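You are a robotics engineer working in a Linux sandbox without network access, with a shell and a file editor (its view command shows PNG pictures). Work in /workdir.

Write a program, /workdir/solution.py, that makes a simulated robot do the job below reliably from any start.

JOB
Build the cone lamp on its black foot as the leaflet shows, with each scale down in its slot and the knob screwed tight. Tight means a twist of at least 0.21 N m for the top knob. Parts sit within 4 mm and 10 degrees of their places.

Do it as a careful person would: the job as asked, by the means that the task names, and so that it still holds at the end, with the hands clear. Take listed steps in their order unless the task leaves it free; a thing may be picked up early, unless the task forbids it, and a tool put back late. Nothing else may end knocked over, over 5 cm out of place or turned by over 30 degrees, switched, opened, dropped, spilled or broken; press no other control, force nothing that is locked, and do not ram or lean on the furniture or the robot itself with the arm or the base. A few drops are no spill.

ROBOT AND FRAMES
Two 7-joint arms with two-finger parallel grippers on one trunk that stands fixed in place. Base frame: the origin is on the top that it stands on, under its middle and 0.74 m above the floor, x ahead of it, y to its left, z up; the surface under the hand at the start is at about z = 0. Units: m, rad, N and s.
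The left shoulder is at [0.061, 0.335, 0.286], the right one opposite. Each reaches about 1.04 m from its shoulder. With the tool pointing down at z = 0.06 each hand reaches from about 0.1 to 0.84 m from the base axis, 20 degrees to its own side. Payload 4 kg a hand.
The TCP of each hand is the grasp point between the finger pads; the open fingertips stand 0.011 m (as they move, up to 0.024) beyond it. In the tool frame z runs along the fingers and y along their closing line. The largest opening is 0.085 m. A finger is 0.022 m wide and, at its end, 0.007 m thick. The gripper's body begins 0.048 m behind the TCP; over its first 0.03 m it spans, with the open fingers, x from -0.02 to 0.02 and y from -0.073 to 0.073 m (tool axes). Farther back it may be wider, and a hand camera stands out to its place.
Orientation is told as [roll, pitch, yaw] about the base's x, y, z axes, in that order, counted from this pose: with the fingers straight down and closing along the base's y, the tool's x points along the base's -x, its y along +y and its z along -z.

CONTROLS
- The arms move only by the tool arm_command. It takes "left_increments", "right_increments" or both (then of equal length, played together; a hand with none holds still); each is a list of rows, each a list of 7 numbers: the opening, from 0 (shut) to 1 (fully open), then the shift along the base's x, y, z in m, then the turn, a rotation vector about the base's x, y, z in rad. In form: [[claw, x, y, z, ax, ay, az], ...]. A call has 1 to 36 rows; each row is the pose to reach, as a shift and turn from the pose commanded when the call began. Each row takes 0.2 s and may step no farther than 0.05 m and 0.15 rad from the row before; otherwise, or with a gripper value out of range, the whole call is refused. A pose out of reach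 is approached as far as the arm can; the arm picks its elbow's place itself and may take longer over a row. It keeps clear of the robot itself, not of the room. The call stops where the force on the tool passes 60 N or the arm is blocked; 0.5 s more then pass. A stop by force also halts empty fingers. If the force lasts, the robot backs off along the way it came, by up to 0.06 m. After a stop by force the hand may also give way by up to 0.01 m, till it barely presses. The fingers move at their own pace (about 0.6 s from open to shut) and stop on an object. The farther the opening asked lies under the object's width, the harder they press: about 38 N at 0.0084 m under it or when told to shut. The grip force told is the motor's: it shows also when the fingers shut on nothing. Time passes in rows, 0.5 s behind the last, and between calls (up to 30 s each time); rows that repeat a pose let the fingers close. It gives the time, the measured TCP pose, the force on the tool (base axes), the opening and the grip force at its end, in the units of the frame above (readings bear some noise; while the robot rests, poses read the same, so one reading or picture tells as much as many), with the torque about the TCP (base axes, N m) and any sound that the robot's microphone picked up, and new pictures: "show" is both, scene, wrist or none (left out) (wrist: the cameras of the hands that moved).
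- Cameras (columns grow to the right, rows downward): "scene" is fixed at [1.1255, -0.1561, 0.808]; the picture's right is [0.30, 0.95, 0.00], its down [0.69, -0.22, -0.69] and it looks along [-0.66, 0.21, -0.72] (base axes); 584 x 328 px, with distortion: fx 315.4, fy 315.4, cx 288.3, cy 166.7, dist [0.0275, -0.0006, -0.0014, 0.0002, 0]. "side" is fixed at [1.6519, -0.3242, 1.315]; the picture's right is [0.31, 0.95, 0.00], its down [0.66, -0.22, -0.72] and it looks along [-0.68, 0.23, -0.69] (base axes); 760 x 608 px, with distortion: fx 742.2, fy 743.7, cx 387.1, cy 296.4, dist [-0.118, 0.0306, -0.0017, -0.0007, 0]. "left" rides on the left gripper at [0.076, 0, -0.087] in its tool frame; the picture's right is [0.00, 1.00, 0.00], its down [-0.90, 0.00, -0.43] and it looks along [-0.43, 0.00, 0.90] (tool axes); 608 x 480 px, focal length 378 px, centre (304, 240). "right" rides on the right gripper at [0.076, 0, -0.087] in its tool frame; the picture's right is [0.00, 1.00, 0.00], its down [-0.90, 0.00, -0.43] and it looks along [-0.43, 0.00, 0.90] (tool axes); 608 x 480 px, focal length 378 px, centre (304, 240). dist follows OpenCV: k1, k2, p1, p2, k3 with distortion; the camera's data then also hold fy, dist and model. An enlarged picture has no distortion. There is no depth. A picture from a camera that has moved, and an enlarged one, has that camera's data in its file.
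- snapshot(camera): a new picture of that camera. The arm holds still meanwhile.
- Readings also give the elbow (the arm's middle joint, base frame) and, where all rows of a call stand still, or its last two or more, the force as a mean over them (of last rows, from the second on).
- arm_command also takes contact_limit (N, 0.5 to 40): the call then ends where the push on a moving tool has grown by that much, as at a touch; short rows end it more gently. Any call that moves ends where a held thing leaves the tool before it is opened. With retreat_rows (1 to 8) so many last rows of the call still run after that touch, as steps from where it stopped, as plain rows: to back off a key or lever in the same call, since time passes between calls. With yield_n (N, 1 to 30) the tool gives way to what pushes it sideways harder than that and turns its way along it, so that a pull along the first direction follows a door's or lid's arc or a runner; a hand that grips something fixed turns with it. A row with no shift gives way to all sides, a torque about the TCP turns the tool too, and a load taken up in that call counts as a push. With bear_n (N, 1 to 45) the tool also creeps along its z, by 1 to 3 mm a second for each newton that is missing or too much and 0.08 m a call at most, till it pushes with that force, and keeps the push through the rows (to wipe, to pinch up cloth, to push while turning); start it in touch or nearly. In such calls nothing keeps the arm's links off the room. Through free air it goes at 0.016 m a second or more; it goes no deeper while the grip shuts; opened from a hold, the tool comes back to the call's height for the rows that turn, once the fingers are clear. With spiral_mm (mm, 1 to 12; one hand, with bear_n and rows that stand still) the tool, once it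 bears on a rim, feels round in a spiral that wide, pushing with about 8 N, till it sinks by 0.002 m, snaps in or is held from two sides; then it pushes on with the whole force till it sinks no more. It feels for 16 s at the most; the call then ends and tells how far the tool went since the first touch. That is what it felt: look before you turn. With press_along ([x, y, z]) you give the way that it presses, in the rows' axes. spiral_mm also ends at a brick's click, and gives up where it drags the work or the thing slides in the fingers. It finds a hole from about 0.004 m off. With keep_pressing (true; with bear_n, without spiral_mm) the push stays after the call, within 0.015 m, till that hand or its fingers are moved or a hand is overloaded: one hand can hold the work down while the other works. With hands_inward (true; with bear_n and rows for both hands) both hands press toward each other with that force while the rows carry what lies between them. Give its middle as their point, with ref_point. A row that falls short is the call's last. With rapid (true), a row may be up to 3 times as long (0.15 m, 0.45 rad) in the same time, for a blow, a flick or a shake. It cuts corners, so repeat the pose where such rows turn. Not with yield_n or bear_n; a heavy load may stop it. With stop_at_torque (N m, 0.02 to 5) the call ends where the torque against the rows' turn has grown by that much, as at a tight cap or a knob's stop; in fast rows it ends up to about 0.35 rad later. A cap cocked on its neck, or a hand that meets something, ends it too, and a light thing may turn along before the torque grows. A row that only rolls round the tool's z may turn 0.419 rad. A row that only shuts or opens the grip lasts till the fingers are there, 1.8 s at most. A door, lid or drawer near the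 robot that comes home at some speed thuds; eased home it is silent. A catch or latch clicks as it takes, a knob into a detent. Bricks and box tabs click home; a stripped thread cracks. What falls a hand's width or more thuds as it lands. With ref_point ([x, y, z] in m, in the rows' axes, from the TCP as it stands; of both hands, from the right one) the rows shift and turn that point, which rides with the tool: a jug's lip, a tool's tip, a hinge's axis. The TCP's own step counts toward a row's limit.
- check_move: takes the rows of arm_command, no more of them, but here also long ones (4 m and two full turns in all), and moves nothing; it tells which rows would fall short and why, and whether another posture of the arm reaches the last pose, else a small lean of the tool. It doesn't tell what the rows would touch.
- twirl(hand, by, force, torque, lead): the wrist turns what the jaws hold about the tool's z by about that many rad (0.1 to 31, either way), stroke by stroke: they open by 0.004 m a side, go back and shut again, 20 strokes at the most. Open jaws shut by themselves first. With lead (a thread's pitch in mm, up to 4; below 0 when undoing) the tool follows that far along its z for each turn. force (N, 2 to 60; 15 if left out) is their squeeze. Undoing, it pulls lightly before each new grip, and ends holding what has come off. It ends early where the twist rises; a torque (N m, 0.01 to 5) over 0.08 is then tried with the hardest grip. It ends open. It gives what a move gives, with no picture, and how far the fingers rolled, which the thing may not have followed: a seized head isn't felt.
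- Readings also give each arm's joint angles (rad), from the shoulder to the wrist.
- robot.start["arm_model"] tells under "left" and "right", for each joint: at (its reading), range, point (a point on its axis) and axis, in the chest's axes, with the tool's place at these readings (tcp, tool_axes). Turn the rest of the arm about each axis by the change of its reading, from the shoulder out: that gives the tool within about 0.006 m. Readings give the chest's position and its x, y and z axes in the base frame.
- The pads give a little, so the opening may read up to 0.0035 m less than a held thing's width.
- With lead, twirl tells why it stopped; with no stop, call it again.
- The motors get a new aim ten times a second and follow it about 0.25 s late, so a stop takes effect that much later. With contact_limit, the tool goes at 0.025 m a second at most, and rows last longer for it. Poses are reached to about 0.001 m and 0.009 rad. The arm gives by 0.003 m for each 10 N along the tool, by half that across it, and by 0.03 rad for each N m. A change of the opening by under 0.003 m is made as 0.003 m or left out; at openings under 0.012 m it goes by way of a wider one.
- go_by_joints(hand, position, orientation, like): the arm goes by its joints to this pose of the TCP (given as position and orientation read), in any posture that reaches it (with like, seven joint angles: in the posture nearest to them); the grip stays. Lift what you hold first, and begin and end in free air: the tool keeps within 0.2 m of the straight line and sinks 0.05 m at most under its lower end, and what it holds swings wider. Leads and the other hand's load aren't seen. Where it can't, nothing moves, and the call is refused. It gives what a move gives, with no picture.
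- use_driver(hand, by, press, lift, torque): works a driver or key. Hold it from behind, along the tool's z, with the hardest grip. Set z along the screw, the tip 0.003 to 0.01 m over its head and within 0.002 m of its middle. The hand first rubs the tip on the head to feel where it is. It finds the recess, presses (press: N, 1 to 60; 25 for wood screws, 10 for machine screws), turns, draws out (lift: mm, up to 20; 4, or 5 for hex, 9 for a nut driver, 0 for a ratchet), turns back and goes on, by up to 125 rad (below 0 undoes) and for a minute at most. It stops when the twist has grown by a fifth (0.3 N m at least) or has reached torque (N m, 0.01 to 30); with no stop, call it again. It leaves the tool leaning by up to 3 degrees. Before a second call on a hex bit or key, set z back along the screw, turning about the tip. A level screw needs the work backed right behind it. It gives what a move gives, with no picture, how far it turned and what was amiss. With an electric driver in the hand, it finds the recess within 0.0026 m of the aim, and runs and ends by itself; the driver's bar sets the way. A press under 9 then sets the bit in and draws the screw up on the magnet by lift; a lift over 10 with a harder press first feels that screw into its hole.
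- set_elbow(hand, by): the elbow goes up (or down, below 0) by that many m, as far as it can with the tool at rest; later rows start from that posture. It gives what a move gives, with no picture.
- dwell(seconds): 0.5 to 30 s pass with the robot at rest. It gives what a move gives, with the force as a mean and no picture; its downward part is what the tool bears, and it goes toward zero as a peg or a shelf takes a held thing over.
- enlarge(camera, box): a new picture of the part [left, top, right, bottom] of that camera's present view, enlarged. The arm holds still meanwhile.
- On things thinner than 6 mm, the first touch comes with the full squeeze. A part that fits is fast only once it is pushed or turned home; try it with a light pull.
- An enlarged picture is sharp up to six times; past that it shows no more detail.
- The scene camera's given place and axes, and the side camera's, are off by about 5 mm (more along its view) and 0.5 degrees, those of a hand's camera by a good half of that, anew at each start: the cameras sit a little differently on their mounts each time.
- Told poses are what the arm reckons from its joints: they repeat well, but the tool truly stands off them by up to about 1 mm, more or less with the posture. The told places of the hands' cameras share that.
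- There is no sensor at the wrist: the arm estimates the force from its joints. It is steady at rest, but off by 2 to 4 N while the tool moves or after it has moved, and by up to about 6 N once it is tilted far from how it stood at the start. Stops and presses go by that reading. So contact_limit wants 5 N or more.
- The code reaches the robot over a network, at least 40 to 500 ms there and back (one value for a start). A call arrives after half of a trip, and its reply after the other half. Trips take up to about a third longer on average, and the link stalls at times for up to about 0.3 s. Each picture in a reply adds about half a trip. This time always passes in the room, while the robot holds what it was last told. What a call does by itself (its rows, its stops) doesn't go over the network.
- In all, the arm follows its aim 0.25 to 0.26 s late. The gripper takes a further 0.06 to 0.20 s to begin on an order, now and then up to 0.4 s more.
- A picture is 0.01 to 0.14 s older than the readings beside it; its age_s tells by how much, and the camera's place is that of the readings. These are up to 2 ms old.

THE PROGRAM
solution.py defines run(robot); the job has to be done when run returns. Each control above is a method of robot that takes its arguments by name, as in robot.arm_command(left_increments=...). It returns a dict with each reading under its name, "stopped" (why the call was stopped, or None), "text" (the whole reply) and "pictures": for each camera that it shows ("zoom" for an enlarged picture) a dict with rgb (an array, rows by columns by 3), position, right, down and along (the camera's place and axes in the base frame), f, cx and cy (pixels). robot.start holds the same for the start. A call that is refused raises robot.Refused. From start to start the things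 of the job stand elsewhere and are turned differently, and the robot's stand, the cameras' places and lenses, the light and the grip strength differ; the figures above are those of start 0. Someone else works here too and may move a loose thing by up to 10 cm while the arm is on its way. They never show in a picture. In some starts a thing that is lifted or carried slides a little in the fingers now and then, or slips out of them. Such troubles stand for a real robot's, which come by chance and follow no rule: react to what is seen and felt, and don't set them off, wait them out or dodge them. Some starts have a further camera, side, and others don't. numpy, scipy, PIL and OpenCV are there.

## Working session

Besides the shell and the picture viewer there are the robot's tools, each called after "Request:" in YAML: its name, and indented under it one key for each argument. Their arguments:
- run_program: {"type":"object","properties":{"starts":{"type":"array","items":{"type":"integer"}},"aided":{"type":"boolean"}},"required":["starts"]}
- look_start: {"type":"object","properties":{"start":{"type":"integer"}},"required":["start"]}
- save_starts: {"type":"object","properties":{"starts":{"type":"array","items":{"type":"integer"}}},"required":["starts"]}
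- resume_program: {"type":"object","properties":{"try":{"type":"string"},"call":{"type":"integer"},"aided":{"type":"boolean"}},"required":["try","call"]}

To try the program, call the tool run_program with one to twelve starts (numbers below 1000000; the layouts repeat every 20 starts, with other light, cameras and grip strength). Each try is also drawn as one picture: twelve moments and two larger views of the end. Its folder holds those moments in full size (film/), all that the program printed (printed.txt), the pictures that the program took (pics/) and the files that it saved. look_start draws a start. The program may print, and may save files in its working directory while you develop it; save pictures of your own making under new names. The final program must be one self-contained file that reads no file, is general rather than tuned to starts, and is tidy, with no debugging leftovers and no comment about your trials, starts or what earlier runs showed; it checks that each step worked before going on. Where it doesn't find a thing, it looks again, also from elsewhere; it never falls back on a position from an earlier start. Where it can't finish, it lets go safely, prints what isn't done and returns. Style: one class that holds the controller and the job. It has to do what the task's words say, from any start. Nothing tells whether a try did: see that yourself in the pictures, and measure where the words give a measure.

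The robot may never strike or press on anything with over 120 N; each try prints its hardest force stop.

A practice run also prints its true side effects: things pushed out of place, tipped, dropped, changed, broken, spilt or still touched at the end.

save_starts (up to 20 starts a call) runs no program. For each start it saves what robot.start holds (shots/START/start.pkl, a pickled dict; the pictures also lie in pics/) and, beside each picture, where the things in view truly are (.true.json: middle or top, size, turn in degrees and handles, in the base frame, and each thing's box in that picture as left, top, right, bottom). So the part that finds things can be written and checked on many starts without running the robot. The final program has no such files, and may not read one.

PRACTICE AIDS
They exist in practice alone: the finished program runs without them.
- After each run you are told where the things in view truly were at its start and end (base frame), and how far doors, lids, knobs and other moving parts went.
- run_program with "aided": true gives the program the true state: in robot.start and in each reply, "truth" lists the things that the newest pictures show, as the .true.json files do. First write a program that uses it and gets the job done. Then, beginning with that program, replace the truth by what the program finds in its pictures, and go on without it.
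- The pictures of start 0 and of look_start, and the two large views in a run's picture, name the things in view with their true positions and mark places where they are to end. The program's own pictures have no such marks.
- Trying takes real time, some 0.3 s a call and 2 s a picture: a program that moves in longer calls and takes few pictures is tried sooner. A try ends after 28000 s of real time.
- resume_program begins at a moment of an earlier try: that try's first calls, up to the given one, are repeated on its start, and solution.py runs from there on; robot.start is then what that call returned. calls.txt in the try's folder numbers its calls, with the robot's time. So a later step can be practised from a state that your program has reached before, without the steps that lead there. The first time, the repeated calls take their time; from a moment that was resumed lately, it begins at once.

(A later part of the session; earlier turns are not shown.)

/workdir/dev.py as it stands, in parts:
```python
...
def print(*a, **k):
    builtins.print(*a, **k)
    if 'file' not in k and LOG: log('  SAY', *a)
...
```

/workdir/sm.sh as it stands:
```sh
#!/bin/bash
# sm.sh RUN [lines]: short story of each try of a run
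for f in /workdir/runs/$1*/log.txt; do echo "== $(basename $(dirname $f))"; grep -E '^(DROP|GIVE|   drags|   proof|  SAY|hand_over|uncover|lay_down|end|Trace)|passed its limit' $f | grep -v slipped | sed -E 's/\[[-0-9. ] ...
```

Request:
run_program:
  starts: [160,161,163,165,166,169,172,173,174,176,177,178]

```text
start 160: the program ran to its end; ended at 1437 s after 786 calls; force stops 0; side effects: none; picture: runs/052_start160/film.png
truly, at the start (base frame, m): light sleeve middle [0.453, 0.088, 0.052], turned -139.0 degrees; large lamp ring middle [0.622, -0.077, 0.029], turned 141.0 degrees; large veneer scale middle [0.743, -0.135, 0.069], turned 135.0 degrees; large veneer scale middle [0.673, -0.206, 0.069], turned 135.0 degrees; large veneer scale middle [0.602, -0.277, 0.069], turned 135.0 degrees; large veneer scale middle [0.791, -0.183, 0.069], turned -45.0 degrees; large veneer scale middle [0.72, -0.253, 0.069], turned -45.0 degrees; large veneer scale middle [0.65, -0.324, 0.069], turned -45.0 degrees; medium lamp ring middle [0.482, -0.194, 0.027], turned -125.0 degrees; medium veneer scale middle [0.28, 0.328, 0.078], turned 135.0 degrees; medium veneer scale middle [0.209, 0.258, 0.078], turned 135.0 degrees; medium veneer scale middle [0.138, 0.187, 0.078], turned 135.0 degrees; medium veneer scale middle [0.335, 0.273, 0.078], turned -45.0 degrees; medium veneer scale middle [0.265, 0.202, 0.078], turned -45.0 degrees; medium veneer scale middle [0.194, 0.131, 0.078], turned -45.0 degrees; small lamp ring middle [0.545, 0.146, 0.014], turned -18.0 degrees
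truly, at the end (base frame, m): light sleeve middle [0.439, -0.028, 0.071], turned -128.0 degrees; large lamp ring middle [0.439, -0.028, 0.134], turned 136.0 degrees; large veneer scale middle [0.377, -0.045, 0.092], turned -164.0 degrees; large veneer scale middle [0.5, -0.011, 0.092], turned 16.0 degrees; large veneer scale middle [0.484, -0.073, 0.092], turned -44.0 degrees; large veneer scale middle [0.393, 0.016, 0.092], turned 136.0 degrees; large veneer scale middle [0.423, -0.09, 0.092], turned -105.0 degrees; large veneer scale middle [0.454, 0.034, 0.092], turned 75.0 degrees; medium lamp ring middle [0.439, -0.028, 0.171], turned -166.0 degrees; medium veneer scale middle [0.496, -0.044, 0.141], turned -15.0 degrees; medium veneer scale middle [0.453, -0.085, 0.141], turned -77.0 degrees; medium veneer scale middle [0.481, 0.013, 0.141], turned 44.0 degrees; medium veneer scale middle [0.382, -0.012, 0.141], turned 164.0 degrees; medium veneer scale middle [0.396, -0.069, 0.141], turned -136.0 degrees; medium veneer scale middle [0.424, 0.029, 0.141], turned 104.0 degrees; small lamp ring middle [0.439, -0.028, 0.194], turned 15.0 degrees
Trying again: the large scale has slid too far in the fingers.
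The lamp is built and the knob is tight.

start 161: the program ran to its end; ended at 1274 s after 661 calls; force stops 0; side effects: none; picture: runs/052_start161/film.png
truly, at the start (base frame, m): light sleeve middle [0.688, 0.098, 0.016], turned -45.0 degrees; large lamp ring middle [0.651, -0.064, 0.029], turned 135.0 degrees; large veneer scale middle [0.743, -0.135, 0.069], turned 135.0 degrees; large veneer scale middle [0.673, -0.206, 0.069], turned 135.0 degrees; large veneer scale middle [0.602, -0.277, 0.069], turned 135.0 degrees; large veneer scale middle [0.791, -0.183, 0.069], turned -45.0 degrees; large veneer scale middle [0.72, -0.253, 0.069], turned -45.0 degrees; large veneer scale middle [0.65, -0.324, 0.069], turned -45.0 degrees; medium lamp ring middle [0.53, -0.202, 0.027], turned -100.0 degrees; medium veneer scale middle [0.28, 0.328, 0.078], turned 135.0 degrees; medium veneer scale middle [0.209, 0.258, 0.078], turned 135.0 degrees; medium veneer scale middle [0.138, 0.187, 0.078], turned 135.0 degrees; medium veneer scale middle [0.335, 0.273, 0.078], turned -45.0 degrees; medium veneer scale middle [0.265, 0.202, 0.078], turned -45.0 degrees; medium veneer scale middle [0.194, 0.131, 0.078], turned -45.0 degrees; small lamp ring middle [0.588, 0.096, 0.014], turned 151.0 degrees
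truly, at the end (base frame, m): light sleeve middle [0.439, -0.029, 0.071], turned -52.0 degrees; large lamp ring middle [0.438, -0.029, 0.134], turned -164.0 degrees; large veneer scale middle [0.377, -0.045, 0.092], turned -166.0 degrees; large veneer scale middle [0.484, -0.073, 0.092], turned -44.0 degrees; large veneer scale middle [0.454, 0.033, 0.092], turned 76.0 degrees; large veneer scale middle [0.393, 0.015, 0.092], turned 138.0 degrees; large veneer scale middle [0.5, -0.011, 0.092], turned 16.0 degrees; large veneer scale middle [0.422, -0.09, 0.092], turned -107.0 degrees; medium lamp ring middle [0.438, -0.029, 0.171], turned -164.0 degrees; medium veneer scale middle [0.495, -0.044, 0.141], turned -15.0 degrees; medium veneer scale middle [0.48, 0.014, 0.141], turned 46.0 degrees; medium veneer scale middle [0.454, -0.085, 0.141], turned -75.0 degrees; medium veneer scale middle [0.381, -0.013, 0.141], turned 164.0 degrees; medium veneer scale middle [0.422, 0.028, 0.141], turned 105.0 degrees; medium veneer scale middle [0.397, -0.071, 0.141], turned -135.0 degrees; small lamp ring middle [0.438, -0.029, 0.194], turned 134.0 degrees
The lamp is built and the knob is tight.

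start 163: the program ran to its end; ended at 1420 s after 667 calls; force stops 0; side effects: none; picture: runs/052_start163/film.png
truly, at the start (base frame, m): light sleeve middle [0.536, 0.074, 0.052], turned -169.0 degrees; large lamp ring middle [0.651, -0.064, 0.029], turned 135.0 degrees; large veneer scale middle [0.743, -0.135, 0.069], turned 135.0 degrees; large veneer scale middle [0.673, -0.206, 0.069], turned 135.0 degrees; large veneer scale middle [0.602, -0.277, 0.069], turned 135.0 degrees; large veneer scale middle [0.791, -0.183, 0.069], turned -45.0 degrees; large veneer scale middle [0.72, -0.253, 0.069], turned -45.0 degrees; large veneer scale middle [0.65, -0.324, 0.069], turned -45.0 degrees; medium lamp ring middle [0.509, -0.182, 0.027], turned 145.0 degrees; medium veneer scale middle [0.28, 0.328, 0.078], turned 135.0 degrees; medium veneer scale middle [0.209, 0.258, 0.078], turned 135.0 degrees; medium veneer scale middle [0.138, 0.187, 0.078], turned 135.0 degrees; medium veneer scale middle [0.335, 0.273, 0.078], turned -45.0 degrees; medium veneer scale middle [0.265, 0.202, 0.078], turned -45.0 degrees; medium veneer scale middle [0.194, 0.131, 0.078], turned -45.0 degrees; small lamp ring middle [0.621, 0.106, 0.011], turned -155.0 degrees
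truly, at the end (base frame, m): light sleeve middle [0.439, -0.029, 0.071], turned -174.0 degrees; large lamp ring middle [0.439, -0.028, 0.134], turned -165.0 degrees; large veneer scale middle [0.377, -0.045, 0.092], turned -165.0 degrees; large veneer scale middle [0.484, -0.074, 0.092], turned -45.0 degrees; large veneer scale middle [0.423, -0.09, 0.092], turned -103.0 degrees; large veneer scale middle [0.394, 0.017, 0.092], turned 135.0 degrees; large veneer scale middle [0.5, -0.012, 0.092], turned 14.0 degrees; large veneer scale middle [0.456, 0.033, 0.092], turned 75.0 degrees; medium lamp ring middle [0.438, -0.028, 0.171], turned 75.0 degrees; medium veneer scale middle [0.381, -0.013, 0.141], turned 165.0 degrees; medium veneer scale middle [0.496, -0.044, 0.141], turned -15.0 degrees; medium veneer scale middle [0.396, -0.07, 0.141], turned -135.0 degrees; medium veneer scale middle [0.454, -0.086, 0.141], turned -74.0 degrees; medium veneer scale middle [0.422, 0.028, 0.141], turned 107.0 degrees; medium veneer scale middle [0.48, 0.014, 0.141], turned 47.0 degrees; small lamp ring middle [0.439, -0.028, 0.194], turned -105.0 degrees
The lamp is built and the knob is tight.

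start 165: the program ran to its end; ended at 1308 s after 654 calls; force stops 0; side effects: none; picture: runs/052_start165/film.png
truly, at the start (base frame, m): light sleeve middle [0.704, 0.086, 0.017], turned -47.0 degrees; large lamp ring middle [0.618, -0.028, 0.029], turned 42.0 degrees; large veneer scale middle [0.743, -0.135, 0.069], turned 135.0 degrees; large veneer scale middle [0.673, -0.206, 0.069], turned 135.0 degrees; large veneer scale middle [0.602, -0.277, 0.069], turned 135.0 degrees; large veneer scale middle [0.791, -0.183, 0.069], turned -45.0 degrees; large veneer scale middle [0.72, -0.253, 0.069], turned -45.0 degrees; large veneer scale middle [0.65, -0.324, 0.069], turned -45.0 degrees; medium lamp ring middle [0.522, -0.204, 0.027], turned 171.0 degrees; medium veneer scale middle [0.28, 0.328, 0.078], turned 135.0 degrees; medium veneer scale middle [0.209, 0.258, 0.078], turned 135.0 degrees; medium veneer scale middle [0.138, 0.187, 0.078], turned 135.0 degrees; medium veneer scale middle [0.335, 0.273, 0.078], turned -45.0 degrees; medium veneer scale middle [0.265, 0.202, 0.078], turned -45.0 degrees; medium veneer scale middle [0.194, 0.131, 0.078], turned -45.0 degrees; small lamp ring middle [0.489, 0.079, 0.014], turned -110.0 degrees
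truly, at the end (base frame, m): light sleeve middle [0.439, -0.028, 0.071], turned 155.0 degrees; large lamp ring middle [0.439, -0.028, 0.134], turned 75.0 degrees; large veneer scale middle [0.377, -0.045, 0.092], turned -165.0 degrees; large veneer scale middle [0.501, -0.012, 0.092], turned 14.0 degrees; large veneer scale middle [0.484, -0.074, 0.092], turned -46.0 degrees; large veneer scale middle [0.394, 0.016, 0.092], turned 135.0 degrees; large veneer scale middle [0.455, 0.033, 0.092], turned 75.0 degrees; large veneer scale middle [0.423, -0.09, 0.092], turned -105.0 degrees; medium lamp ring middle [0.439, -0.028, 0.171], turned 133.0 degrees; medium veneer scale middle [0.495, -0.046, 0.141], turned -17.0 degrees; medium veneer scale middle [0.451, -0.086, 0.141], turned -79.0 degrees; medium veneer scale middle [0.396, -0.069, 0.141], turned -136.0 degrees; medium veneer scale middle [0.382, -0.011, 0.141], turned 163.0 degrees; medium veneer scale middle [0.426, 0.029, 0.141], turned 101.0 degrees; medium veneer scale middle [0.482, 0.012, 0.141], turned 43.0 degrees; small lamp ring middle [0.439, -0.028, 0.194], turned -105.0 degrees
The lamp is built and the knob is tight.

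start 166: the program ran to its end; ended at 1296 s after 650 calls; force stops 0; side effects: none; picture: runs/052_start166/film.png
truly, at the start (base frame, m): light sleeve middle [0.725, 0.06, 0.016], turned 138.0 degrees; large lamp ring middle [0.651, -0.064, 0.029], turned 135.0 degrees; large veneer scale middle [0.743, -0.135, 0.069], turned 135.0 degrees; large veneer scale middle [0.673, -0.206, 0.069], turned 135.0 degrees; large veneer scale middle [0.602, -0.277, 0.069], turned 135.0 degrees; large veneer scale middle [0.791, -0.183, 0.069], turned -45.0 degrees; large veneer scale middle [0.72, -0.253, 0.069], turned -45.0 degrees; large veneer scale middle [0.65, -0.324, 0.069], turned -45.0 degrees; medium lamp ring middle [0.493, -0.172, 0.027], turned 93.0 degrees; medium veneer scale middle [0.28, 0.328, 0.078], turned 135.0 degrees; medium veneer scale middle [0.209, 0.258, 0.078], turned 135.0 degrees; medium veneer scale middle [0.138, 0.187, 0.078], turned 135.0 degrees; medium veneer scale middle [0.335, 0.273, 0.078], turned -45.0 degrees; medium veneer scale middle [0.265, 0.202, 0.078], turned -45.0 degrees; medium veneer scale middle [0.194, 0.131, 0.078], turned -45.0 degrees; small lamp ring middle [0.561, 0.024, 0.014], turned 68.0 degrees
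truly, at the end (base frame, m): light sleeve middle [0.438, -0.028, 0.071], turned 68.0 degrees; large lamp ring middle [0.439, -0.028, 0.134], turned -164.0 degrees; large veneer scale middle [0.378, -0.046, 0.092], turned -164.0 degrees; large veneer scale middle [0.5, -0.011, 0.092], turned 15.0 degrees; large veneer scale middle [0.484, -0.072, 0.092], turned -45.0 degrees; large veneer scale middle [0.393, 0.016, 0.092], turned 137.0 degrees; large veneer scale middle [0.423, -0.09, 0.092], turned -105.0 degrees; large veneer scale middle [0.454, 0.034, 0.092], turned 76.0 degrees; medium lamp ring middle [0.438, -0.028, 0.171], turned 75.0 degrees; medium veneer scale middle [0.496, -0.043, 0.141], turned -15.0 degrees; medium veneer scale middle [0.454, -0.085, 0.141], turned -75.0 degrees; medium veneer scale middle [0.479, 0.014, 0.141], turned 47.0 degrees; medium veneer scale middle [0.381, -0.013, 0.141], turned 165.0 degrees; medium veneer scale middle [0.422, 0.029, 0.141], turned 106.0 degrees; medium veneer scale middle [0.396, -0.07, 0.141], turned -137.0 degrees; small lamp ring middle [0.438, -0.028, 0.194], turned 14.0 degrees
The lamp is built and the knob is tight.

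start 169: the program ran to its end; ended at 1376 s after 673 calls; force stops 0; side effects: none; picture: runs/052_start169/film.png
truly, at the start (base frame, m): light sleeve middle [0.468, 0.113, 0.052], turned 123.0 degrees; large lamp ring middle [0.653, -0.095, 0.029], turned -133.0 degrees; large veneer scale middle [0.743, -0.135, 0.069], turned 135.0 degrees; large veneer scale middle [0.673, -0.206, 0.069], turned 135.0 degrees; large veneer scale middle [0.602, -0.277, 0.069], turned 135.0 degrees; large veneer scale middle [0.791, -0.183, 0.069], turned -45.0 degrees; large veneer scale middle [0.72, -0.253, 0.069], turned -45.0 degrees; large veneer scale middle [0.65, -0.324, 0.069], turned -45.0 degrees; medium lamp ring middle [0.499, -0.18, 0.027], turned -86.0 degrees; medium veneer scale middle [0.28, 0.328, 0.078], turned 135.0 degrees; medium veneer scale middle [0.209, 0.258, 0.078], turned 135.0 degrees; medium veneer scale middle [0.138, 0.187, 0.078], turned 135.0 degrees; medium veneer scale middle [0.335, 0.273, 0.078], turned -45.0 degrees; medium veneer scale middle [0.265, 0.202, 0.078], turned -45.0 degrees; medium veneer scale middle [0.194, 0.131, 0.078], turned -45.0 degrees; small lamp ring middle [0.548, 0.069, 0.014], turned 135.0 degrees
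truly, at the end (base frame, m): light sleeve middle [0.438, -0.028, 0.071], turned 133.0 degrees; large lamp ring middle [0.439, -0.028, 0.134], turned -164.0 degrees; large veneer scale middle [0.377, -0.045, 0.092], turned -164.0 degrees; large veneer scale middle [0.455, 0.033, 0.092], turned 76.0 degrees; large veneer scale middle [0.485, -0.072, 0.092], turned -44.0 degrees; large veneer scale middle [0.393, 0.016, 0.092], turned 136.0 degrees; large veneer scale middle [0.5, -0.011, 0.092], turned 16.0 degrees; large veneer scale middle [0.423, -0.09, 0.092], turned -104.0 degrees; medium lamp ring middle [0.439, -0.028, 0.171], turned -106.0 degrees; medium veneer scale middle [0.453, -0.086, 0.141], turned -77.0 degrees; medium veneer scale middle [0.496, -0.044, 0.141], turned -16.0 degrees; medium veneer scale middle [0.481, 0.013, 0.141], turned 45.0 degrees; medium veneer scale middle [0.382, -0.013, 0.141], turned 165.0 degrees; medium veneer scale middle [0.397, -0.07, 0.141], turned -134.0 degrees; medium veneer scale middle [0.424, 0.029, 0.141], turned 104.0 degrees; small lamp ring middle [0.439, -0.028, 0.194], turned 16.0 degrees
The lamp is built and the knob is tight.

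start 172: the program ran to its end; ended at 1431 s after 639 calls; force stops 0; side effects: none; picture: runs/052_start172/film.png
truly, at the start (base frame, m): light sleeve middle [0.599, 0.026, 0.052], turned -148.0 degrees; large lamp ring middle [0.65, -0.081, 0.029], turned 117.0 degrees; large veneer scale middle [0.708, -0.17, 0.069], turned 135.0 degrees; large veneer scale middle [0.637, -0.241, 0.069], turned 135.0 degrees; large veneer scale middle [0.567, -0.312, 0.069], turned 135.0 degrees; large veneer scale middle [0.756, -0.218, 0.069], turned -45.0 degrees; large veneer scale middle [0.685, -0.289, 0.069], turned -45.0 degrees; large veneer scale middle [0.614, -0.36, 0.069], turned -45.0 degrees; medium lamp ring middle [0.547, -0.176, 0.027], turned -60.0 degrees; medium veneer scale middle [0.244, 0.293, 0.078], turned 135.0 degrees; medium veneer scale middle [0.174, 0.222, 0.078], turned 135.0 degrees; medium veneer scale middle [0.103, 0.151, 0.078], turned 135.0 degrees; medium veneer scale middle [0.3, 0.238, 0.078], turned -45.0 degrees; medium veneer scale middle [0.229, 0.167, 0.078], turned -45.0 degrees; medium veneer scale middle [0.158, 0.096, 0.078], turned -45.0 degrees; small lamp ring middle [0.513, 0.046, 0.014], turned 135.0 degrees
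truly, at the end (base frame, m): light sleeve middle [0.403, -0.063, 0.071], turned -172.0 degrees; large lamp ring middle [0.403, -0.064, 0.134], turned -167.0 degrees; large veneer scale middle [0.341, -0.078, 0.092], turned -167.0 degrees; large veneer scale middle [0.446, -0.11, 0.092], turned -47.0 degrees; large veneer scale middle [0.36, -0.017, 0.092], turned 134.0 degrees; large veneer scale middle [0.465, -0.049, 0.092], turned 13.0 degrees; large veneer scale middle [0.384, -0.124, 0.092], turned -107.0 degrees; large veneer scale middle [0.423, -0.003, 0.092], turned 73.0 degrees; medium lamp ring middle [0.403, -0.064, 0.171], turned -46.0 degrees; medium veneer scale middle [0.347, -0.047, 0.141], turned 163.0 degrees; medium veneer scale middle [0.446, -0.023, 0.141], turned 45.0 degrees; medium veneer scale middle [0.36, -0.104, 0.141], turned -136.0 degrees; medium veneer scale middle [0.46, -0.08, 0.141], turned -16.0 degrees; medium veneer scale middle [0.417, -0.121, 0.141], turned -76.0 degrees; medium veneer scale middle [0.389, -0.006, 0.141], turned 103.0 degrees; small lamp ring middle [0.403, -0.064, 0.194], turned 13.0 degrees
The lamp is built and the knob is tight.

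start 173: the program ran to its end; ended at 1498 s after 774 calls; force stops 0; side effects: none; picture: runs/052_start173/film.png
truly, at the start (base frame, m): light sleeve middle [0.635, 0.069, 0.052], turned -137.0 degrees; large lamp ring middle [0.651, -0.064, 0.029], turned 135.0 degrees; large veneer scale middle [0.743, -0.135, 0.069], turned 135.0 degrees; large veneer scale middle [0.673, -0.206, 0.069], turned 135.0 degrees; large veneer scale middle [0.602, -0.277, 0.069], turned 135.0 degrees; large veneer scale middle [0.791, -0.183, 0.069], turned -45.0 degrees; large veneer scale middle [0.72, -0.253, 0.069], turned -45.0 degrees; large veneer scale middle [0.65, -0.324, 0.069], turned -45.0 degrees; medium lamp ring middle [0.541, -0.173, 0.027], turned 135.0 degrees; medium veneer scale middle [0.28, 0.328, 0.078], turned 135.0 degrees; medium veneer scale middle [0.209, 0.258, 0.078], turned 135.0 degrees; medium veneer scale middle [0.138, 0.187, 0.078], turned 135.0 degrees; medium veneer scale middle [0.335, 0.273, 0.078], turned -45.0 degrees; medium veneer scale middle [0.265, 0.202, 0.078], turned -45.0 degrees; medium veneer scale middle [0.194, 0.131, 0.078], turned -45.0 degrees; small lamp ring middle [0.409, 0.124, 0.014], turned 113.0 degrees
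truly, at the end (base frame, m): light sleeve middle [0.438, -0.028, 0.071], turned -157.0 degrees; large lamp ring middle [0.439, -0.028, 0.134], turned 135.0 degrees; large veneer scale middle [0.377, -0.045, 0.092], turned -164.0 degrees; large veneer scale middle [0.5, -0.012, 0.092], turned 15.0 degrees; large veneer scale middle [0.455, 0.033, 0.092], turned 76.0 degrees; large veneer scale middle [0.393, 0.016, 0.092], turned 135.0 degrees; large veneer scale middle [0.422, -0.09, 0.092], turned -105.0 degrees; large veneer scale middle [0.484, -0.073, 0.092], turned -46.0 degrees; medium lamp ring middle [0.438, -0.028, 0.171], turned 75.0 degrees; medium veneer scale middle [0.454, -0.085, 0.141], turned -75.0 degrees; medium veneer scale middle [0.495, -0.044, 0.141], turned -15.0 degrees; medium veneer scale middle [0.48, 0.013, 0.141], turned 45.0 degrees; medium veneer scale middle [0.381, -0.013, 0.141], turned 165.0 degrees; medium veneer scale middle [0.423, 0.029, 0.141], turned 105.0 degrees; medium veneer scale middle [0.397, -0.07, 0.141], turned -135.0 degrees; small lamp ring middle [0.439, -0.028, 0.194], turned 13.0 degrees
The lamp is built and the knob is tight.

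start 174: the program ran to its end; ended at 1438 s after 770 calls; force stops 0; side effects: none; picture: runs/052_start174/film.png
truly, at the start (base frame, m): light sleeve middle [0.523, 0.031, 0.052], turned -94.0 degrees; large lamp ring middle [0.651, -0.064, 0.029], turned 135.0 degrees; large veneer scale middle [0.743, -0.135, 0.069], turned 135.0 degrees; large veneer scale middle [0.673, -0.206, 0.069], turned 135.0 degrees; large veneer scale middle [0.602, -0.277, 0.069], turned 135.0 degrees; large veneer scale middle [0.791, -0.183, 0.069], turned -45.0 degrees; large veneer scale middle [0.72, -0.253, 0.069], turned -45.0 degrees; large veneer scale middle [0.65, -0.324, 0.069], turned -45.0 degrees; medium lamp ring middle [0.53, -0.117, 0.027], turned -44.0 degrees; medium veneer scale middle [0.28, 0.328, 0.078], turned 135.0 degrees; medium veneer scale middle [0.209, 0.258, 0.078], turned 135.0 degrees; medium veneer scale middle [0.138, 0.187, 0.078], turned 135.0 degrees; medium veneer scale middle [0.335, 0.273, 0.078], turned -45.0 degrees; medium veneer scale middle [0.265, 0.202, 0.078], turned -45.0 degrees; medium veneer scale middle [0.194, 0.131, 0.078], turned -45.0 degrees; small lamp ring middle [0.614, 0.111, 0.011], turned -55.0 degrees
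truly, at the end (base frame, m): light sleeve middle [0.439, -0.028, 0.071], turned 159.0 degrees; large lamp ring middle [0.439, -0.028, 0.134], turned -165.0 degrees; large veneer scale middle [0.377, -0.044, 0.092], turned -165.0 degrees; large veneer scale middle [0.422, -0.09, 0.092], turned -105.0 degrees; large veneer scale middle [0.456, 0.033, 0.092], turned 75.0 degrees; large veneer scale middle [0.394, 0.017, 0.092], turned 136.0 degrees; large veneer scale middle [0.483, -0.074, 0.092], turned -46.0 degrees; large veneer scale middle [0.5, -0.012, 0.092], turned 14.0 degrees; medium lamp ring middle [0.439, -0.028, 0.171], turned -106.0 degrees; medium veneer scale middle [0.452, -0.086, 0.141], turned -78.0 degrees; medium veneer scale middle [0.482, 0.013, 0.141], turned 43.0 degrees; medium veneer scale middle [0.495, -0.045, 0.141], turned -16.0 degrees; medium veneer scale middle [0.382, -0.012, 0.141], turned 163.0 degrees; medium veneer scale middle [0.425, 0.029, 0.141], turned 104.0 degrees; medium veneer scale middle [0.396, -0.069, 0.141], turned -136.0 degrees; small lamp ring middle [0.439, -0.028, 0.194], turned 15.0 degrees
Trying again: the sleeve slipped out of the fingers.
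Trying again: the medium scale slipped out of the fingers.
The lamp is built and the knob is tight.

start 176: the program ran to its end; ended at 1176 s after 643 calls; force stops 0; side effects: none; picture: runs/052_start176/film.png
truly, at the start (base frame, m): light sleeve middle [0.559, -0.015, 0.052], turned 114.0 degrees; large lamp ring middle [0.716, 0.002, 0.028], turned -39.0 degrees; large veneer scale middle [0.743, -0.135, 0.069], turned 135.0 degrees; large veneer scale middle [0.673, -0.206, 0.069], turned 135.0 degrees; large veneer scale middle [0.602, -0.277, 0.069], turned 135.0 degrees; large veneer scale middle [0.791, -0.183, 0.069], turned -45.0 degrees; large veneer scale middle [0.72, -0.253, 0.069], turned -45.0 degrees; large veneer scale middle [0.65, -0.324, 0.069], turned -45.0 degrees; medium lamp ring middle [0.553, -0.187, 0.027], turned 170.0 degrees; medium veneer scale middle [0.28, 0.328, 0.078], turned 135.0 degrees; medium veneer scale middle [0.209, 0.258, 0.078], turned 135.0 degrees; medium veneer scale middle [0.138, 0.187, 0.078], turned 135.0 degrees; medium veneer scale middle [0.335, 0.273, 0.078], turned -45.0 degrees; medium veneer scale middle [0.265, 0.202, 0.078], turned -45.0 degrees; medium veneer scale middle [0.194, 0.131, 0.078], turned -45.0 degrees; small lamp ring middle [0.516, 0.177, 0.014], turned -68.0 degrees
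truly, at the end (base frame, m): light sleeve middle [0.439, -0.029, 0.071], turned 106.0 degrees; large lamp ring middle [0.438, -0.028, 0.134], turned -104.0 degrees; large veneer scale middle [0.377, -0.046, 0.092], turned -164.0 degrees; large veneer scale middle [0.484, -0.072, 0.092], turned -44.0 degrees; large veneer scale middle [0.453, 0.034, 0.092], turned 76.0 degrees; large veneer scale middle [0.392, 0.016, 0.092], turned 136.0 degrees; large veneer scale middle [0.499, -0.011, 0.092], turned 16.0 degrees; large veneer scale middle [0.423, -0.09, 0.092], turned -104.0 degrees; medium lamp ring middle [0.438, -0.028, 0.171], turned 134.0 degrees; medium veneer scale middle [0.452, -0.086, 0.141], turned -76.0 degrees; medium veneer scale middle [0.495, -0.045, 0.141], turned -16.0 degrees; medium veneer scale middle [0.48, 0.013, 0.141], turned 45.0 degrees; medium veneer scale middle [0.381, -0.012, 0.141], turned 164.0 degrees; medium veneer scale middle [0.424, 0.029, 0.141], turned 105.0 degrees; medium veneer scale middle [0.395, -0.069, 0.141], turned -137.0 degrees; small lamp ring middle [0.438, -0.028, 0.194], turned -107.0 degrees
The lamp is built and the knob is tight.

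start 177: the program ran to its end; ended at 1477 s after 723 calls; force stops 0; side effects: none; picture: runs/052_start177/film.png
truly, at the start (base frame, m): light sleeve middle [0.54, 0.013, 0.052], turned 175.0 degrees; large lamp ring middle [0.651, -0.064, 0.029], turned 135.0 degrees; large veneer scale middle [0.743, -0.135, 0.069], turned 135.0 degrees; large veneer scale middle [0.673, -0.206, 0.069], turned 135.0 degrees; large veneer scale middle [0.602, -0.277, 0.069], turned 135.0 degrees; large veneer scale middle [0.791, -0.183, 0.069], turned -45.0 degrees; large veneer scale middle [0.72, -0.253, 0.069], turned -45.0 degrees; large veneer scale middle [0.65, -0.324, 0.069], turned -45.0 degrees; medium lamp ring middle [0.572, -0.165, 0.027], turned -56.0 degrees; medium veneer scale middle [0.28, 0.328, 0.078], turned 135.0 degrees; medium veneer scale middle [0.209, 0.258, 0.078], turned 135.0 degrees; medium veneer scale middle [0.138, 0.187, 0.078], turned 135.0 degrees; medium veneer scale middle [0.335, 0.273, 0.078], turned -45.0 degrees; medium veneer scale middle [0.265, 0.202, 0.078], turned -45.0 degrees; medium veneer scale middle [0.194, 0.131, 0.078], turned -45.0 degrees; small lamp ring middle [0.329, 0.053, 0.014], turned 64.0 degrees
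truly, at the end (base frame, m): light sleeve middle [0.439, -0.028, 0.071], turned 171.0 degrees; large lamp ring middle [0.439, -0.028, 0.134], turned -165.0 degrees; large veneer scale middle [0.377, -0.045, 0.092], turned -165.0 degrees; large veneer scale middle [0.455, 0.033, 0.092], turned 76.0 degrees; large veneer scale middle [0.5, -0.012, 0.092], turned 15.0 degrees; large veneer scale middle [0.394, 0.017, 0.092], turned 134.0 degrees; large veneer scale middle [0.422, -0.09, 0.092], turned -105.0 degrees; large veneer scale middle [0.484, -0.073, 0.092], turned -44.0 degrees; medium lamp ring middle [0.439, -0.028, 0.171], turned -106.0 degrees; medium veneer scale middle [0.496, -0.045, 0.141], turned -16.0 degrees; medium veneer scale middle [0.396, -0.069, 0.141], turned -136.0 degrees; medium veneer scale middle [0.453, -0.085, 0.141], turned -76.0 degrees; medium veneer scale middle [0.382, -0.012, 0.141], turned 163.0 degrees; medium veneer scale middle [0.424, 0.029, 0.141], turned 104.0 degrees; medium veneer scale middle [0.481, 0.013, 0.141], turned 45.0 degrees; small lamp ring middle [0.439, -0.028, 0.194], turned 136.0 degrees
The lamp is built and the knob is tight.

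start 178: the program ran to its end; ended at 1338 s after 648 calls; force stops 0; side effects: none; picture: runs/052_start178/film.png
truly, at the start (base frame, m): light sleeve middle [0.683, 0.103, 0.017], turned -52.0 degrees; large lamp ring middle [0.668, -0.078, 0.029], turned -42.0 degrees; large veneer scale middle [0.743, -0.135, 0.069], turned 135.0 degrees; large veneer scale middle [0.673, -0.206, 0.069], turned 135.0 degrees; large veneer scale middle [0.602, -0.277, 0.069], turned 135.0 degrees; large veneer scale middle [0.791, -0.183, 0.069], turned -45.0 degrees; large veneer scale middle [0.72, -0.253, 0.069], turned -45.0 degrees; large veneer scale middle [0.65, -0.324, 0.069], turned -45.0 degrees; medium lamp ring middle [0.559, -0.172, 0.027], turned 157.0 degrees; medium veneer scale middle [0.28, 0.328, 0.078], turned 135.0 degrees; medium veneer scale middle [0.209, 0.258, 0.078], turned 135.0 degrees; medium veneer scale middle [0.138, 0.187, 0.078], turned 135.0 degrees; medium veneer scale middle [0.335, 0.273, 0.078], turned -45.0 degrees; medium veneer scale middle [0.265, 0.202, 0.078], turned -45.0 degrees; medium veneer scale middle [0.194, 0.131, 0.078], turned -45.0 degrees; small lamp ring middle [0.469, 0.105, 0.014], turned -71.0 degrees
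truly, at the end (base frame, m): light sleeve middle [0.439, -0.029, 0.071], turned 13.0 degrees; large lamp ring middle [0.439, -0.029, 0.134], turned 15.0 degrees; large veneer scale middle [0.377, -0.046, 0.092], turned -164.0 degrees; large veneer scale middle [0.5, -0.012, 0.092], turned 15.0 degrees; large veneer scale middle [0.455, 0.033, 0.092], turned 75.0 degrees; large veneer scale middle [0.393, 0.016, 0.092], turned 135.0 degrees; large veneer scale middle [0.422, -0.09, 0.092], turned -106.0 degrees; large veneer scale middle [0.484, -0.074, 0.092], turned -45.0 degrees; medium lamp ring middle [0.438, -0.028, 0.171], turned 136.0 degrees; medium veneer scale middle [0.381, -0.014, 0.141], turned 165.0 degrees; medium veneer scale middle [0.397, -0.071, 0.141], turned -134.0 degrees; medium veneer scale middle [0.48, 0.013, 0.141], turned 44.0 degrees; medium veneer scale middle [0.455, -0.085, 0.141], turned -74.0 degrees; medium veneer scale middle [0.423, 0.029, 0.141], turned 104.0 degrees; medium veneer scale middle [0.496, -0.042, 0.141], turned -13.0 degrees; small lamp ring middle [0.439, -0.028, 0.194], turned 15.0 degrees
The lamp is built and the knob is tight.
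```

```bash
cd /workdir; cp -r src src_052; ls runs/052_start160/film | tail -5; python -c "
from PIL import Image
im=Image.open('runs/052_start160/film.png'); print(im.size)"; ./sm.sh 052 8 | head -80
```

```text
07_713s.png
08_836s.png
09_978s.png
10_1204s.png
11_1437s.png
(1280, 1000)
== 052_start160
 AGAIN: the large scale has slid too far in the fingers.
lay_down #318 t=527 cpu=50
 proof large scale lean 70.3 kit [[176.3 61.1 14.7]] moved 0.8 0.71
hand_over large scale #378 t=646 cpu=76
 SAY The lamp is built and the knob is tight.
end #786 t=1437 cpu=105
== 052_start161
 SAY The lamp is built and the knob is tight.
end #660 t=1274 cpu=65
== 052_start163
 SAY The lamp is built and the knob is tight.
end #667 t=1420 cpu=68
== 052_start165
 SAY The lamp is built and the knob is tight.
end #654 t=1308 cpu=71
== 052_start166
 SAY The lamp is built and the knob is tight.
end #650 t=1296 cpu=66
== 052_start169
 SAY The lamp is built and the knob is tight.
end #673 t=1376 cpu=71
== 052_start172
 SAY The lamp is built and the knob is tight.
end #639 t=1430 cpu=67
== 052_start173
hand_over knob #121 t=223 cpu=38
 proof large ring lean 0.2 kit [[103.6 77.7 8.8]] moved 2.0 0.94
 SAY The lamp is built and the knob is tight.
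end #774 t=1498 cpu=88
== 052_start174
 proof sleeve lean 90.3 kit [[35.9 62.3 26.8]] moved 1.8 0.82
 proof medium scale lean 0.9 kit [[-308.3 -0.9 101.2]] moved 0.4 0.73
 SAY The lamp is built and the knob is tight.
end #769 t=1438 cpu=94
== 052_start176
 SAY The lamp is built and the knob is tight.
end #643 t=1176 cpu=67
== 052_start177
 proof small ring lean 0.6 kit [[-106.6 47.4 9.3]] moved 1.9 0.93
 SAY The lamp is built and the knob is tight.
end #723 t=1477 cpu=90
== 052_start178
 SAY The lamp is built and the knob is tight.
end #648 t=1338 cpu=69
```

View /workdir/runs/052_start160/film.png

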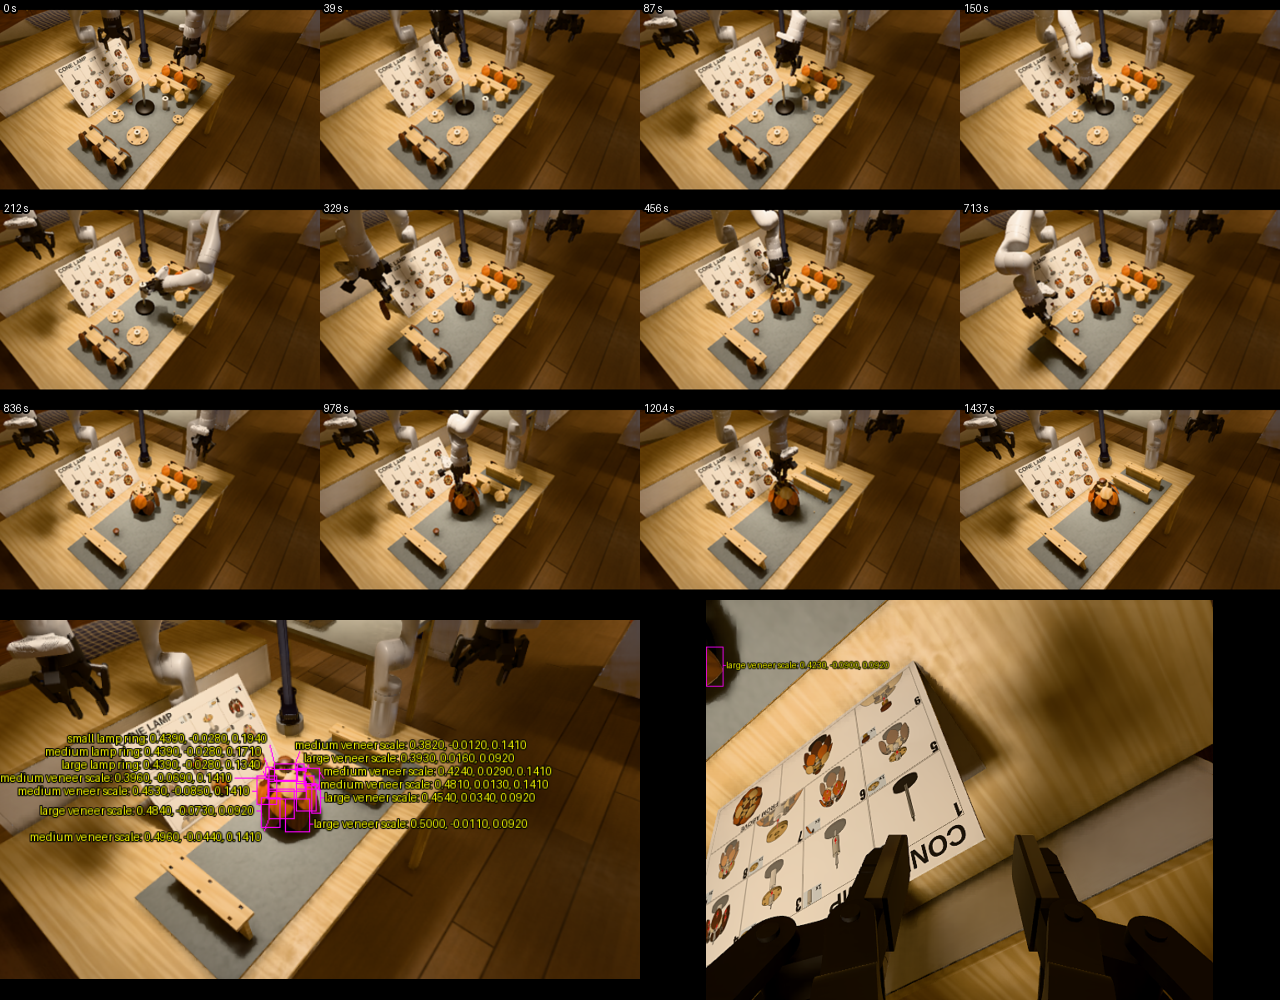

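```bash
cd /workdir && cat lastv.py; grep -n -B14 -A22 "slid too far" runs/052_start160/log.txt | cut -c1-220; for s in 160 161 163 165 166 169 172 173 174 176 177 178; do echo == $s; grep -E "twirl|inspect knob|knob" runs/052_start$s/log.txt | tail -3 | cut -c1-260; done
```

```text
import sys,glob,pickle,numpy as np
from PIL import Image
d=glob.glob(f'/workdir/runs/{sys.argv[1]}*')[0]
ns=[int(a) for a in sys.argv[2:]]
if len(ns)==1 and ns[0]<0: ns=sorted(int(f.split('/v')[-1][:-4]) for f in glob.glob(d+'/v*.pkl'))[ns[0]:]
import os
c=min(3,len(ns)); W=Image.new('RGB',(500*c,400*((len(ns)+2)//3)))
for i,n in enumerate(ns):
    if os.path.exists(f'{d}/v{n}.jpg'): im=Image.open(f'{d}/v{n}.jpg')
    else: im=Image.fromarray((255*(pickle.load(open(f'{d}/v{n}.pkl','rb'))['rgb']/255.)**0.6).astype(np.uint8))
    im.thumbnail((500,400)); W.paste(im,(i%3*500,i//3*400))
W.save('/workdir/v/a.png')
195-    feel #302 True off [0.2 0.1 0.1] F [-0.3 -2.7  1.9] M [3.  0.8 1.3]
196-    feel #304 True off [0.2 0.4 0.4] F [ 0.2 -1.  -0.3] M [0.9 1.2 0. ]
197-insert_scale large ring #305 t=504 cpu=49
198-    locate large scale v44 [ 1.2 -0.1 -0.4  0.   0.3 -0.6] share 0.69 n 118
199-    feel #309 True off [ 0.1 -0.6 -0.2] F [ 0.8 -1.3  0.5] M [ 2.6  1.4 -0.2]
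200-    grip True w 12.1 f 35.6 F [ 0.7 -1.4  0.4]
201-    feel #311 True off [-0.1 -0.1 -0.2] F [ 1.  -2.4  0.6] M [ 3.6  1.6 -0.7]
202-    locate large ring v45 [ 0.7  1.4  0.2 -0.  -0.  -0. ] share 0.36 n 79
203-    refine held v45 [-0.5  0.4 -0.2 -0.6 -0.6  0.6] share 0.33 n 118
204-    locate held v45 [-0.3  0.4 -1.5 -0.8 -5.5  0.5] share 0.71 n 118
205-    locate held v45 [-0.5  0.4 -1.5 -0.8  3.1  0.6] share 0.71 n 118
206-    locate held v45 [-4.2  0.5  3.2 -0.2 -7.3  0.6] share 0.32 n 116
207-    locate held v45 [ 6.6  0.7 19.5 -0.7  8.1 -0.1] share 0.38 n 119
208-    locate held v45 [-5.8  1.   4.4 -0.1 -7.7  0.1] share 0.23 n 96
209:  SAY Trying again: the large scale has slid too far in the fingers.
210-stow  #318 t=527 cpu=50
211-lay_down  #318 t=527 cpu=50
212-      #322 arm_command stopped in row 10 (right hand): touch []
213-    feel #322 False off [ 0.4 -0.  29.8] F [-0.7 -1.9  2.4] M [ 2.6 -1.3  0.4]
214-    feel #323 True off [ 0.5 -0.   0. ] F [-0.9 -1.8  2.2] M [ 2.6 -1.2  0.4]
215-    feel #325 True off [ 0.1 -0.2  0.2] F [ 1.8 -1.6  1.1] M [ 1.8  3.5 -0.6]
216-insert_scale large ring #326 t=542 cpu=51
217-retrieve large scale #326 t=542 cpu=51
218-search large scale #326 t=542 cpu=51
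219-    refine large scale v46 [-3.1 -6.3  0.1  0.4 -0.6  1.1] share 0.03 n 104
220-    refine large scale v46 [5.7 0.3 1.4 0.6 3.9 2.7] share 0.20 n 104
221-    refine large scale v46 [ 2.3 -1.2 -0.4  0.   0.3 -3. ] share 0.05 n 120
222-    refine large scale v46 [ 3.   1.5  0.2  0.1 -1.5  4. ] share 0.03 n 121
223-    detect large scale v46 [0. 0. 0.] yaw 0.0 lean 0.0 share 0.00 n 0
224-    tumbled large scale v50 [635. -81.  14.] [135. -70.  -0.] weight 0.60 share 0.75 n 572
225-    refine large scale v50 [ 2.9  1.7 -6.7  5.   1.3 -6.7] share 0.05 n 630
226-    refine large scale v50 [ 5.  -0.4 -1.8  3.1 -1.1 -7.7] share 0.18 n 384
227-    refine large scale v50 [ 1.1  0.3  2.1 -0.8  2.5  5.2] share 0.06 n 556
228-    refine large scale v50 [ 0.3  0.3  2.9  0.3 -2.5  4.4] share 0.04 n 572
229-    detect large scale v50 [0. 0. 0.] yaw 0.0 lean 0.0 share 0.00 n 0
230-    refine large scale v54 [ 0.4 -0.1  0.6  0.  -0.3  0.2] share 0.59 n 455
231-    locate large scale v51 [-0.5  0.6  0.2 -0.1  1.5  0. ] share 0.76 n 107
== 160
      #776 twirl the twist at the wrist rose to the torque asked for ['fingers rolled: 5.952', 'strokes: 4', 'stopped: the twist at the wrist rose to the torque asked for']
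    locate knob v110 [ 0.1  0.1 -0.7 -0.1 -0.3 -5.5] share 0.68 n 123
  SAY The lamp is built and the knob is tight.
== 161
      #650 twirl the twist at the wrist rose to the torque asked for ['fingers rolled: 5.952', 'strokes: 4', 'stopped: the twist at the wrist rose to the torque asked for']
    locate knob v91 [ 0.2  0.1 -0.4 -0.3  0.1 -5.3] share 0.76 n 124
  SAY The lamp is built and the knob is tight.
== 163
      #657 twirl the twist at the wrist rose to the torque asked for ['fingers rolled: 5.952', 'strokes: 4', 'stopped: the twist at the wrist rose to the torque asked for']
    locate knob v92 [ 0.2 -0.3 -0.1  0.   0.2 -5.2] share 0.68 n 122
  SAY The lamp is built and the knob is tight.
== 165
      #646 twirl the twist at the wrist rose to the torque asked for ['fingers rolled: 5.498', 'strokes: 4', 'stopped: the twist at the wrist rose to the torque asked for']
    locate knob v93 [-0.3  0.  -0.5  0.  -0.3 -6.8] share 0.71 n 126
  SAY The lamp is built and the knob is tight.
== 166
      #640 twirl the twist at the wrist rose to the torque asked for ['fingers rolled: 5.498', 'strokes: 4', 'stopped: the twist at the wrist rose to the torque asked for']
    locate knob v91 [ 0.  -0.  -0.2 -0.1 -0.1  1.1] share 0.50 n 125
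  SAY The lamp is built and the knob is tight.
== 169
      #663 twirl the twist at the wrist rose to the torque asked for ['fingers rolled: 5.515', 'strokes: 4', 'stopped: the twist at the wrist rose to the torque asked for']
    locate knob v93 [ 0.   0.2  0.  -0.2 -0.1 -5.1] share 0.70 n 122
  SAY The lamp is built and the knob is tight.
== 172
      #629 twirl the twist at the wrist rose to the torque asked for ['fingers rolled: 6.283', 'strokes: 4', 'stopped: the twist at the wrist rose to the torque asked for']
    locate knob v89 [ 0.2 -0.3 -0.8 -0.1 -0.1  3.1] share 0.76 n 122
  SAY The lamp is built and the knob is tight.
== 173
      #766 twirl the twist at the wrist rose to the torque asked for ['fingers rolled: 5.952', 'strokes: 5', 'stopped: the twist at the wrist rose to the torque asked for']
    locate knob v106 [-0.3 -0.4 -0.2  0.2  0.2 -6.4] share 0.64 n 122
  SAY The lamp is built and the knob is tight.
== 174
      #759 twirl the twist at the wrist rose to the torque asked for ['fingers rolled: 5.952', 'strokes: 4', 'stopped: the twist at the wrist rose to the torque asked for']
    locate knob v107 [ 0.2 -0.1  0.3 -0.2  0.  -5.6] share 0.71 n 121
  SAY The lamp is built and the knob is tight.
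== 176
      #635 twirl the twist at the wrist rose to the torque asked for ['fingers rolled: 5.952', 'strokes: 4', 'stopped: the twist at the wrist rose to the torque asked for']
    locate knob v91 [ 0.1  0.1 -0.7 -0.2 -0.1 -4.9] share 0.73 n 121
  SAY The lamp is built and the knob is tight.
== 177
      #713 twirl the twist at the wrist rose to the torque asked for ['fingers rolled: 5.952', 'strokes: 4', 'stopped: the twist at the wrist rose to the torque asked for']
    locate knob v99 [ 0.  -0.2 -0.5 -0.2 -0.1 -2.9] share 0.76 n 125
  SAY The lamp is built and the knob is tight.
== 178
      #640 twirl the twist at the wrist rose to the torque asked for ['fingers rolled: 5.498', 'strokes: 4', 'stopped: the twist at the wrist rose to the torque asked for']
    locate knob v91 [-0.1 -0.2 -0.1  0.1  0.2 -2.8] share 0.76 n 123
  SAY The lamp is built and the knob is tight.
```

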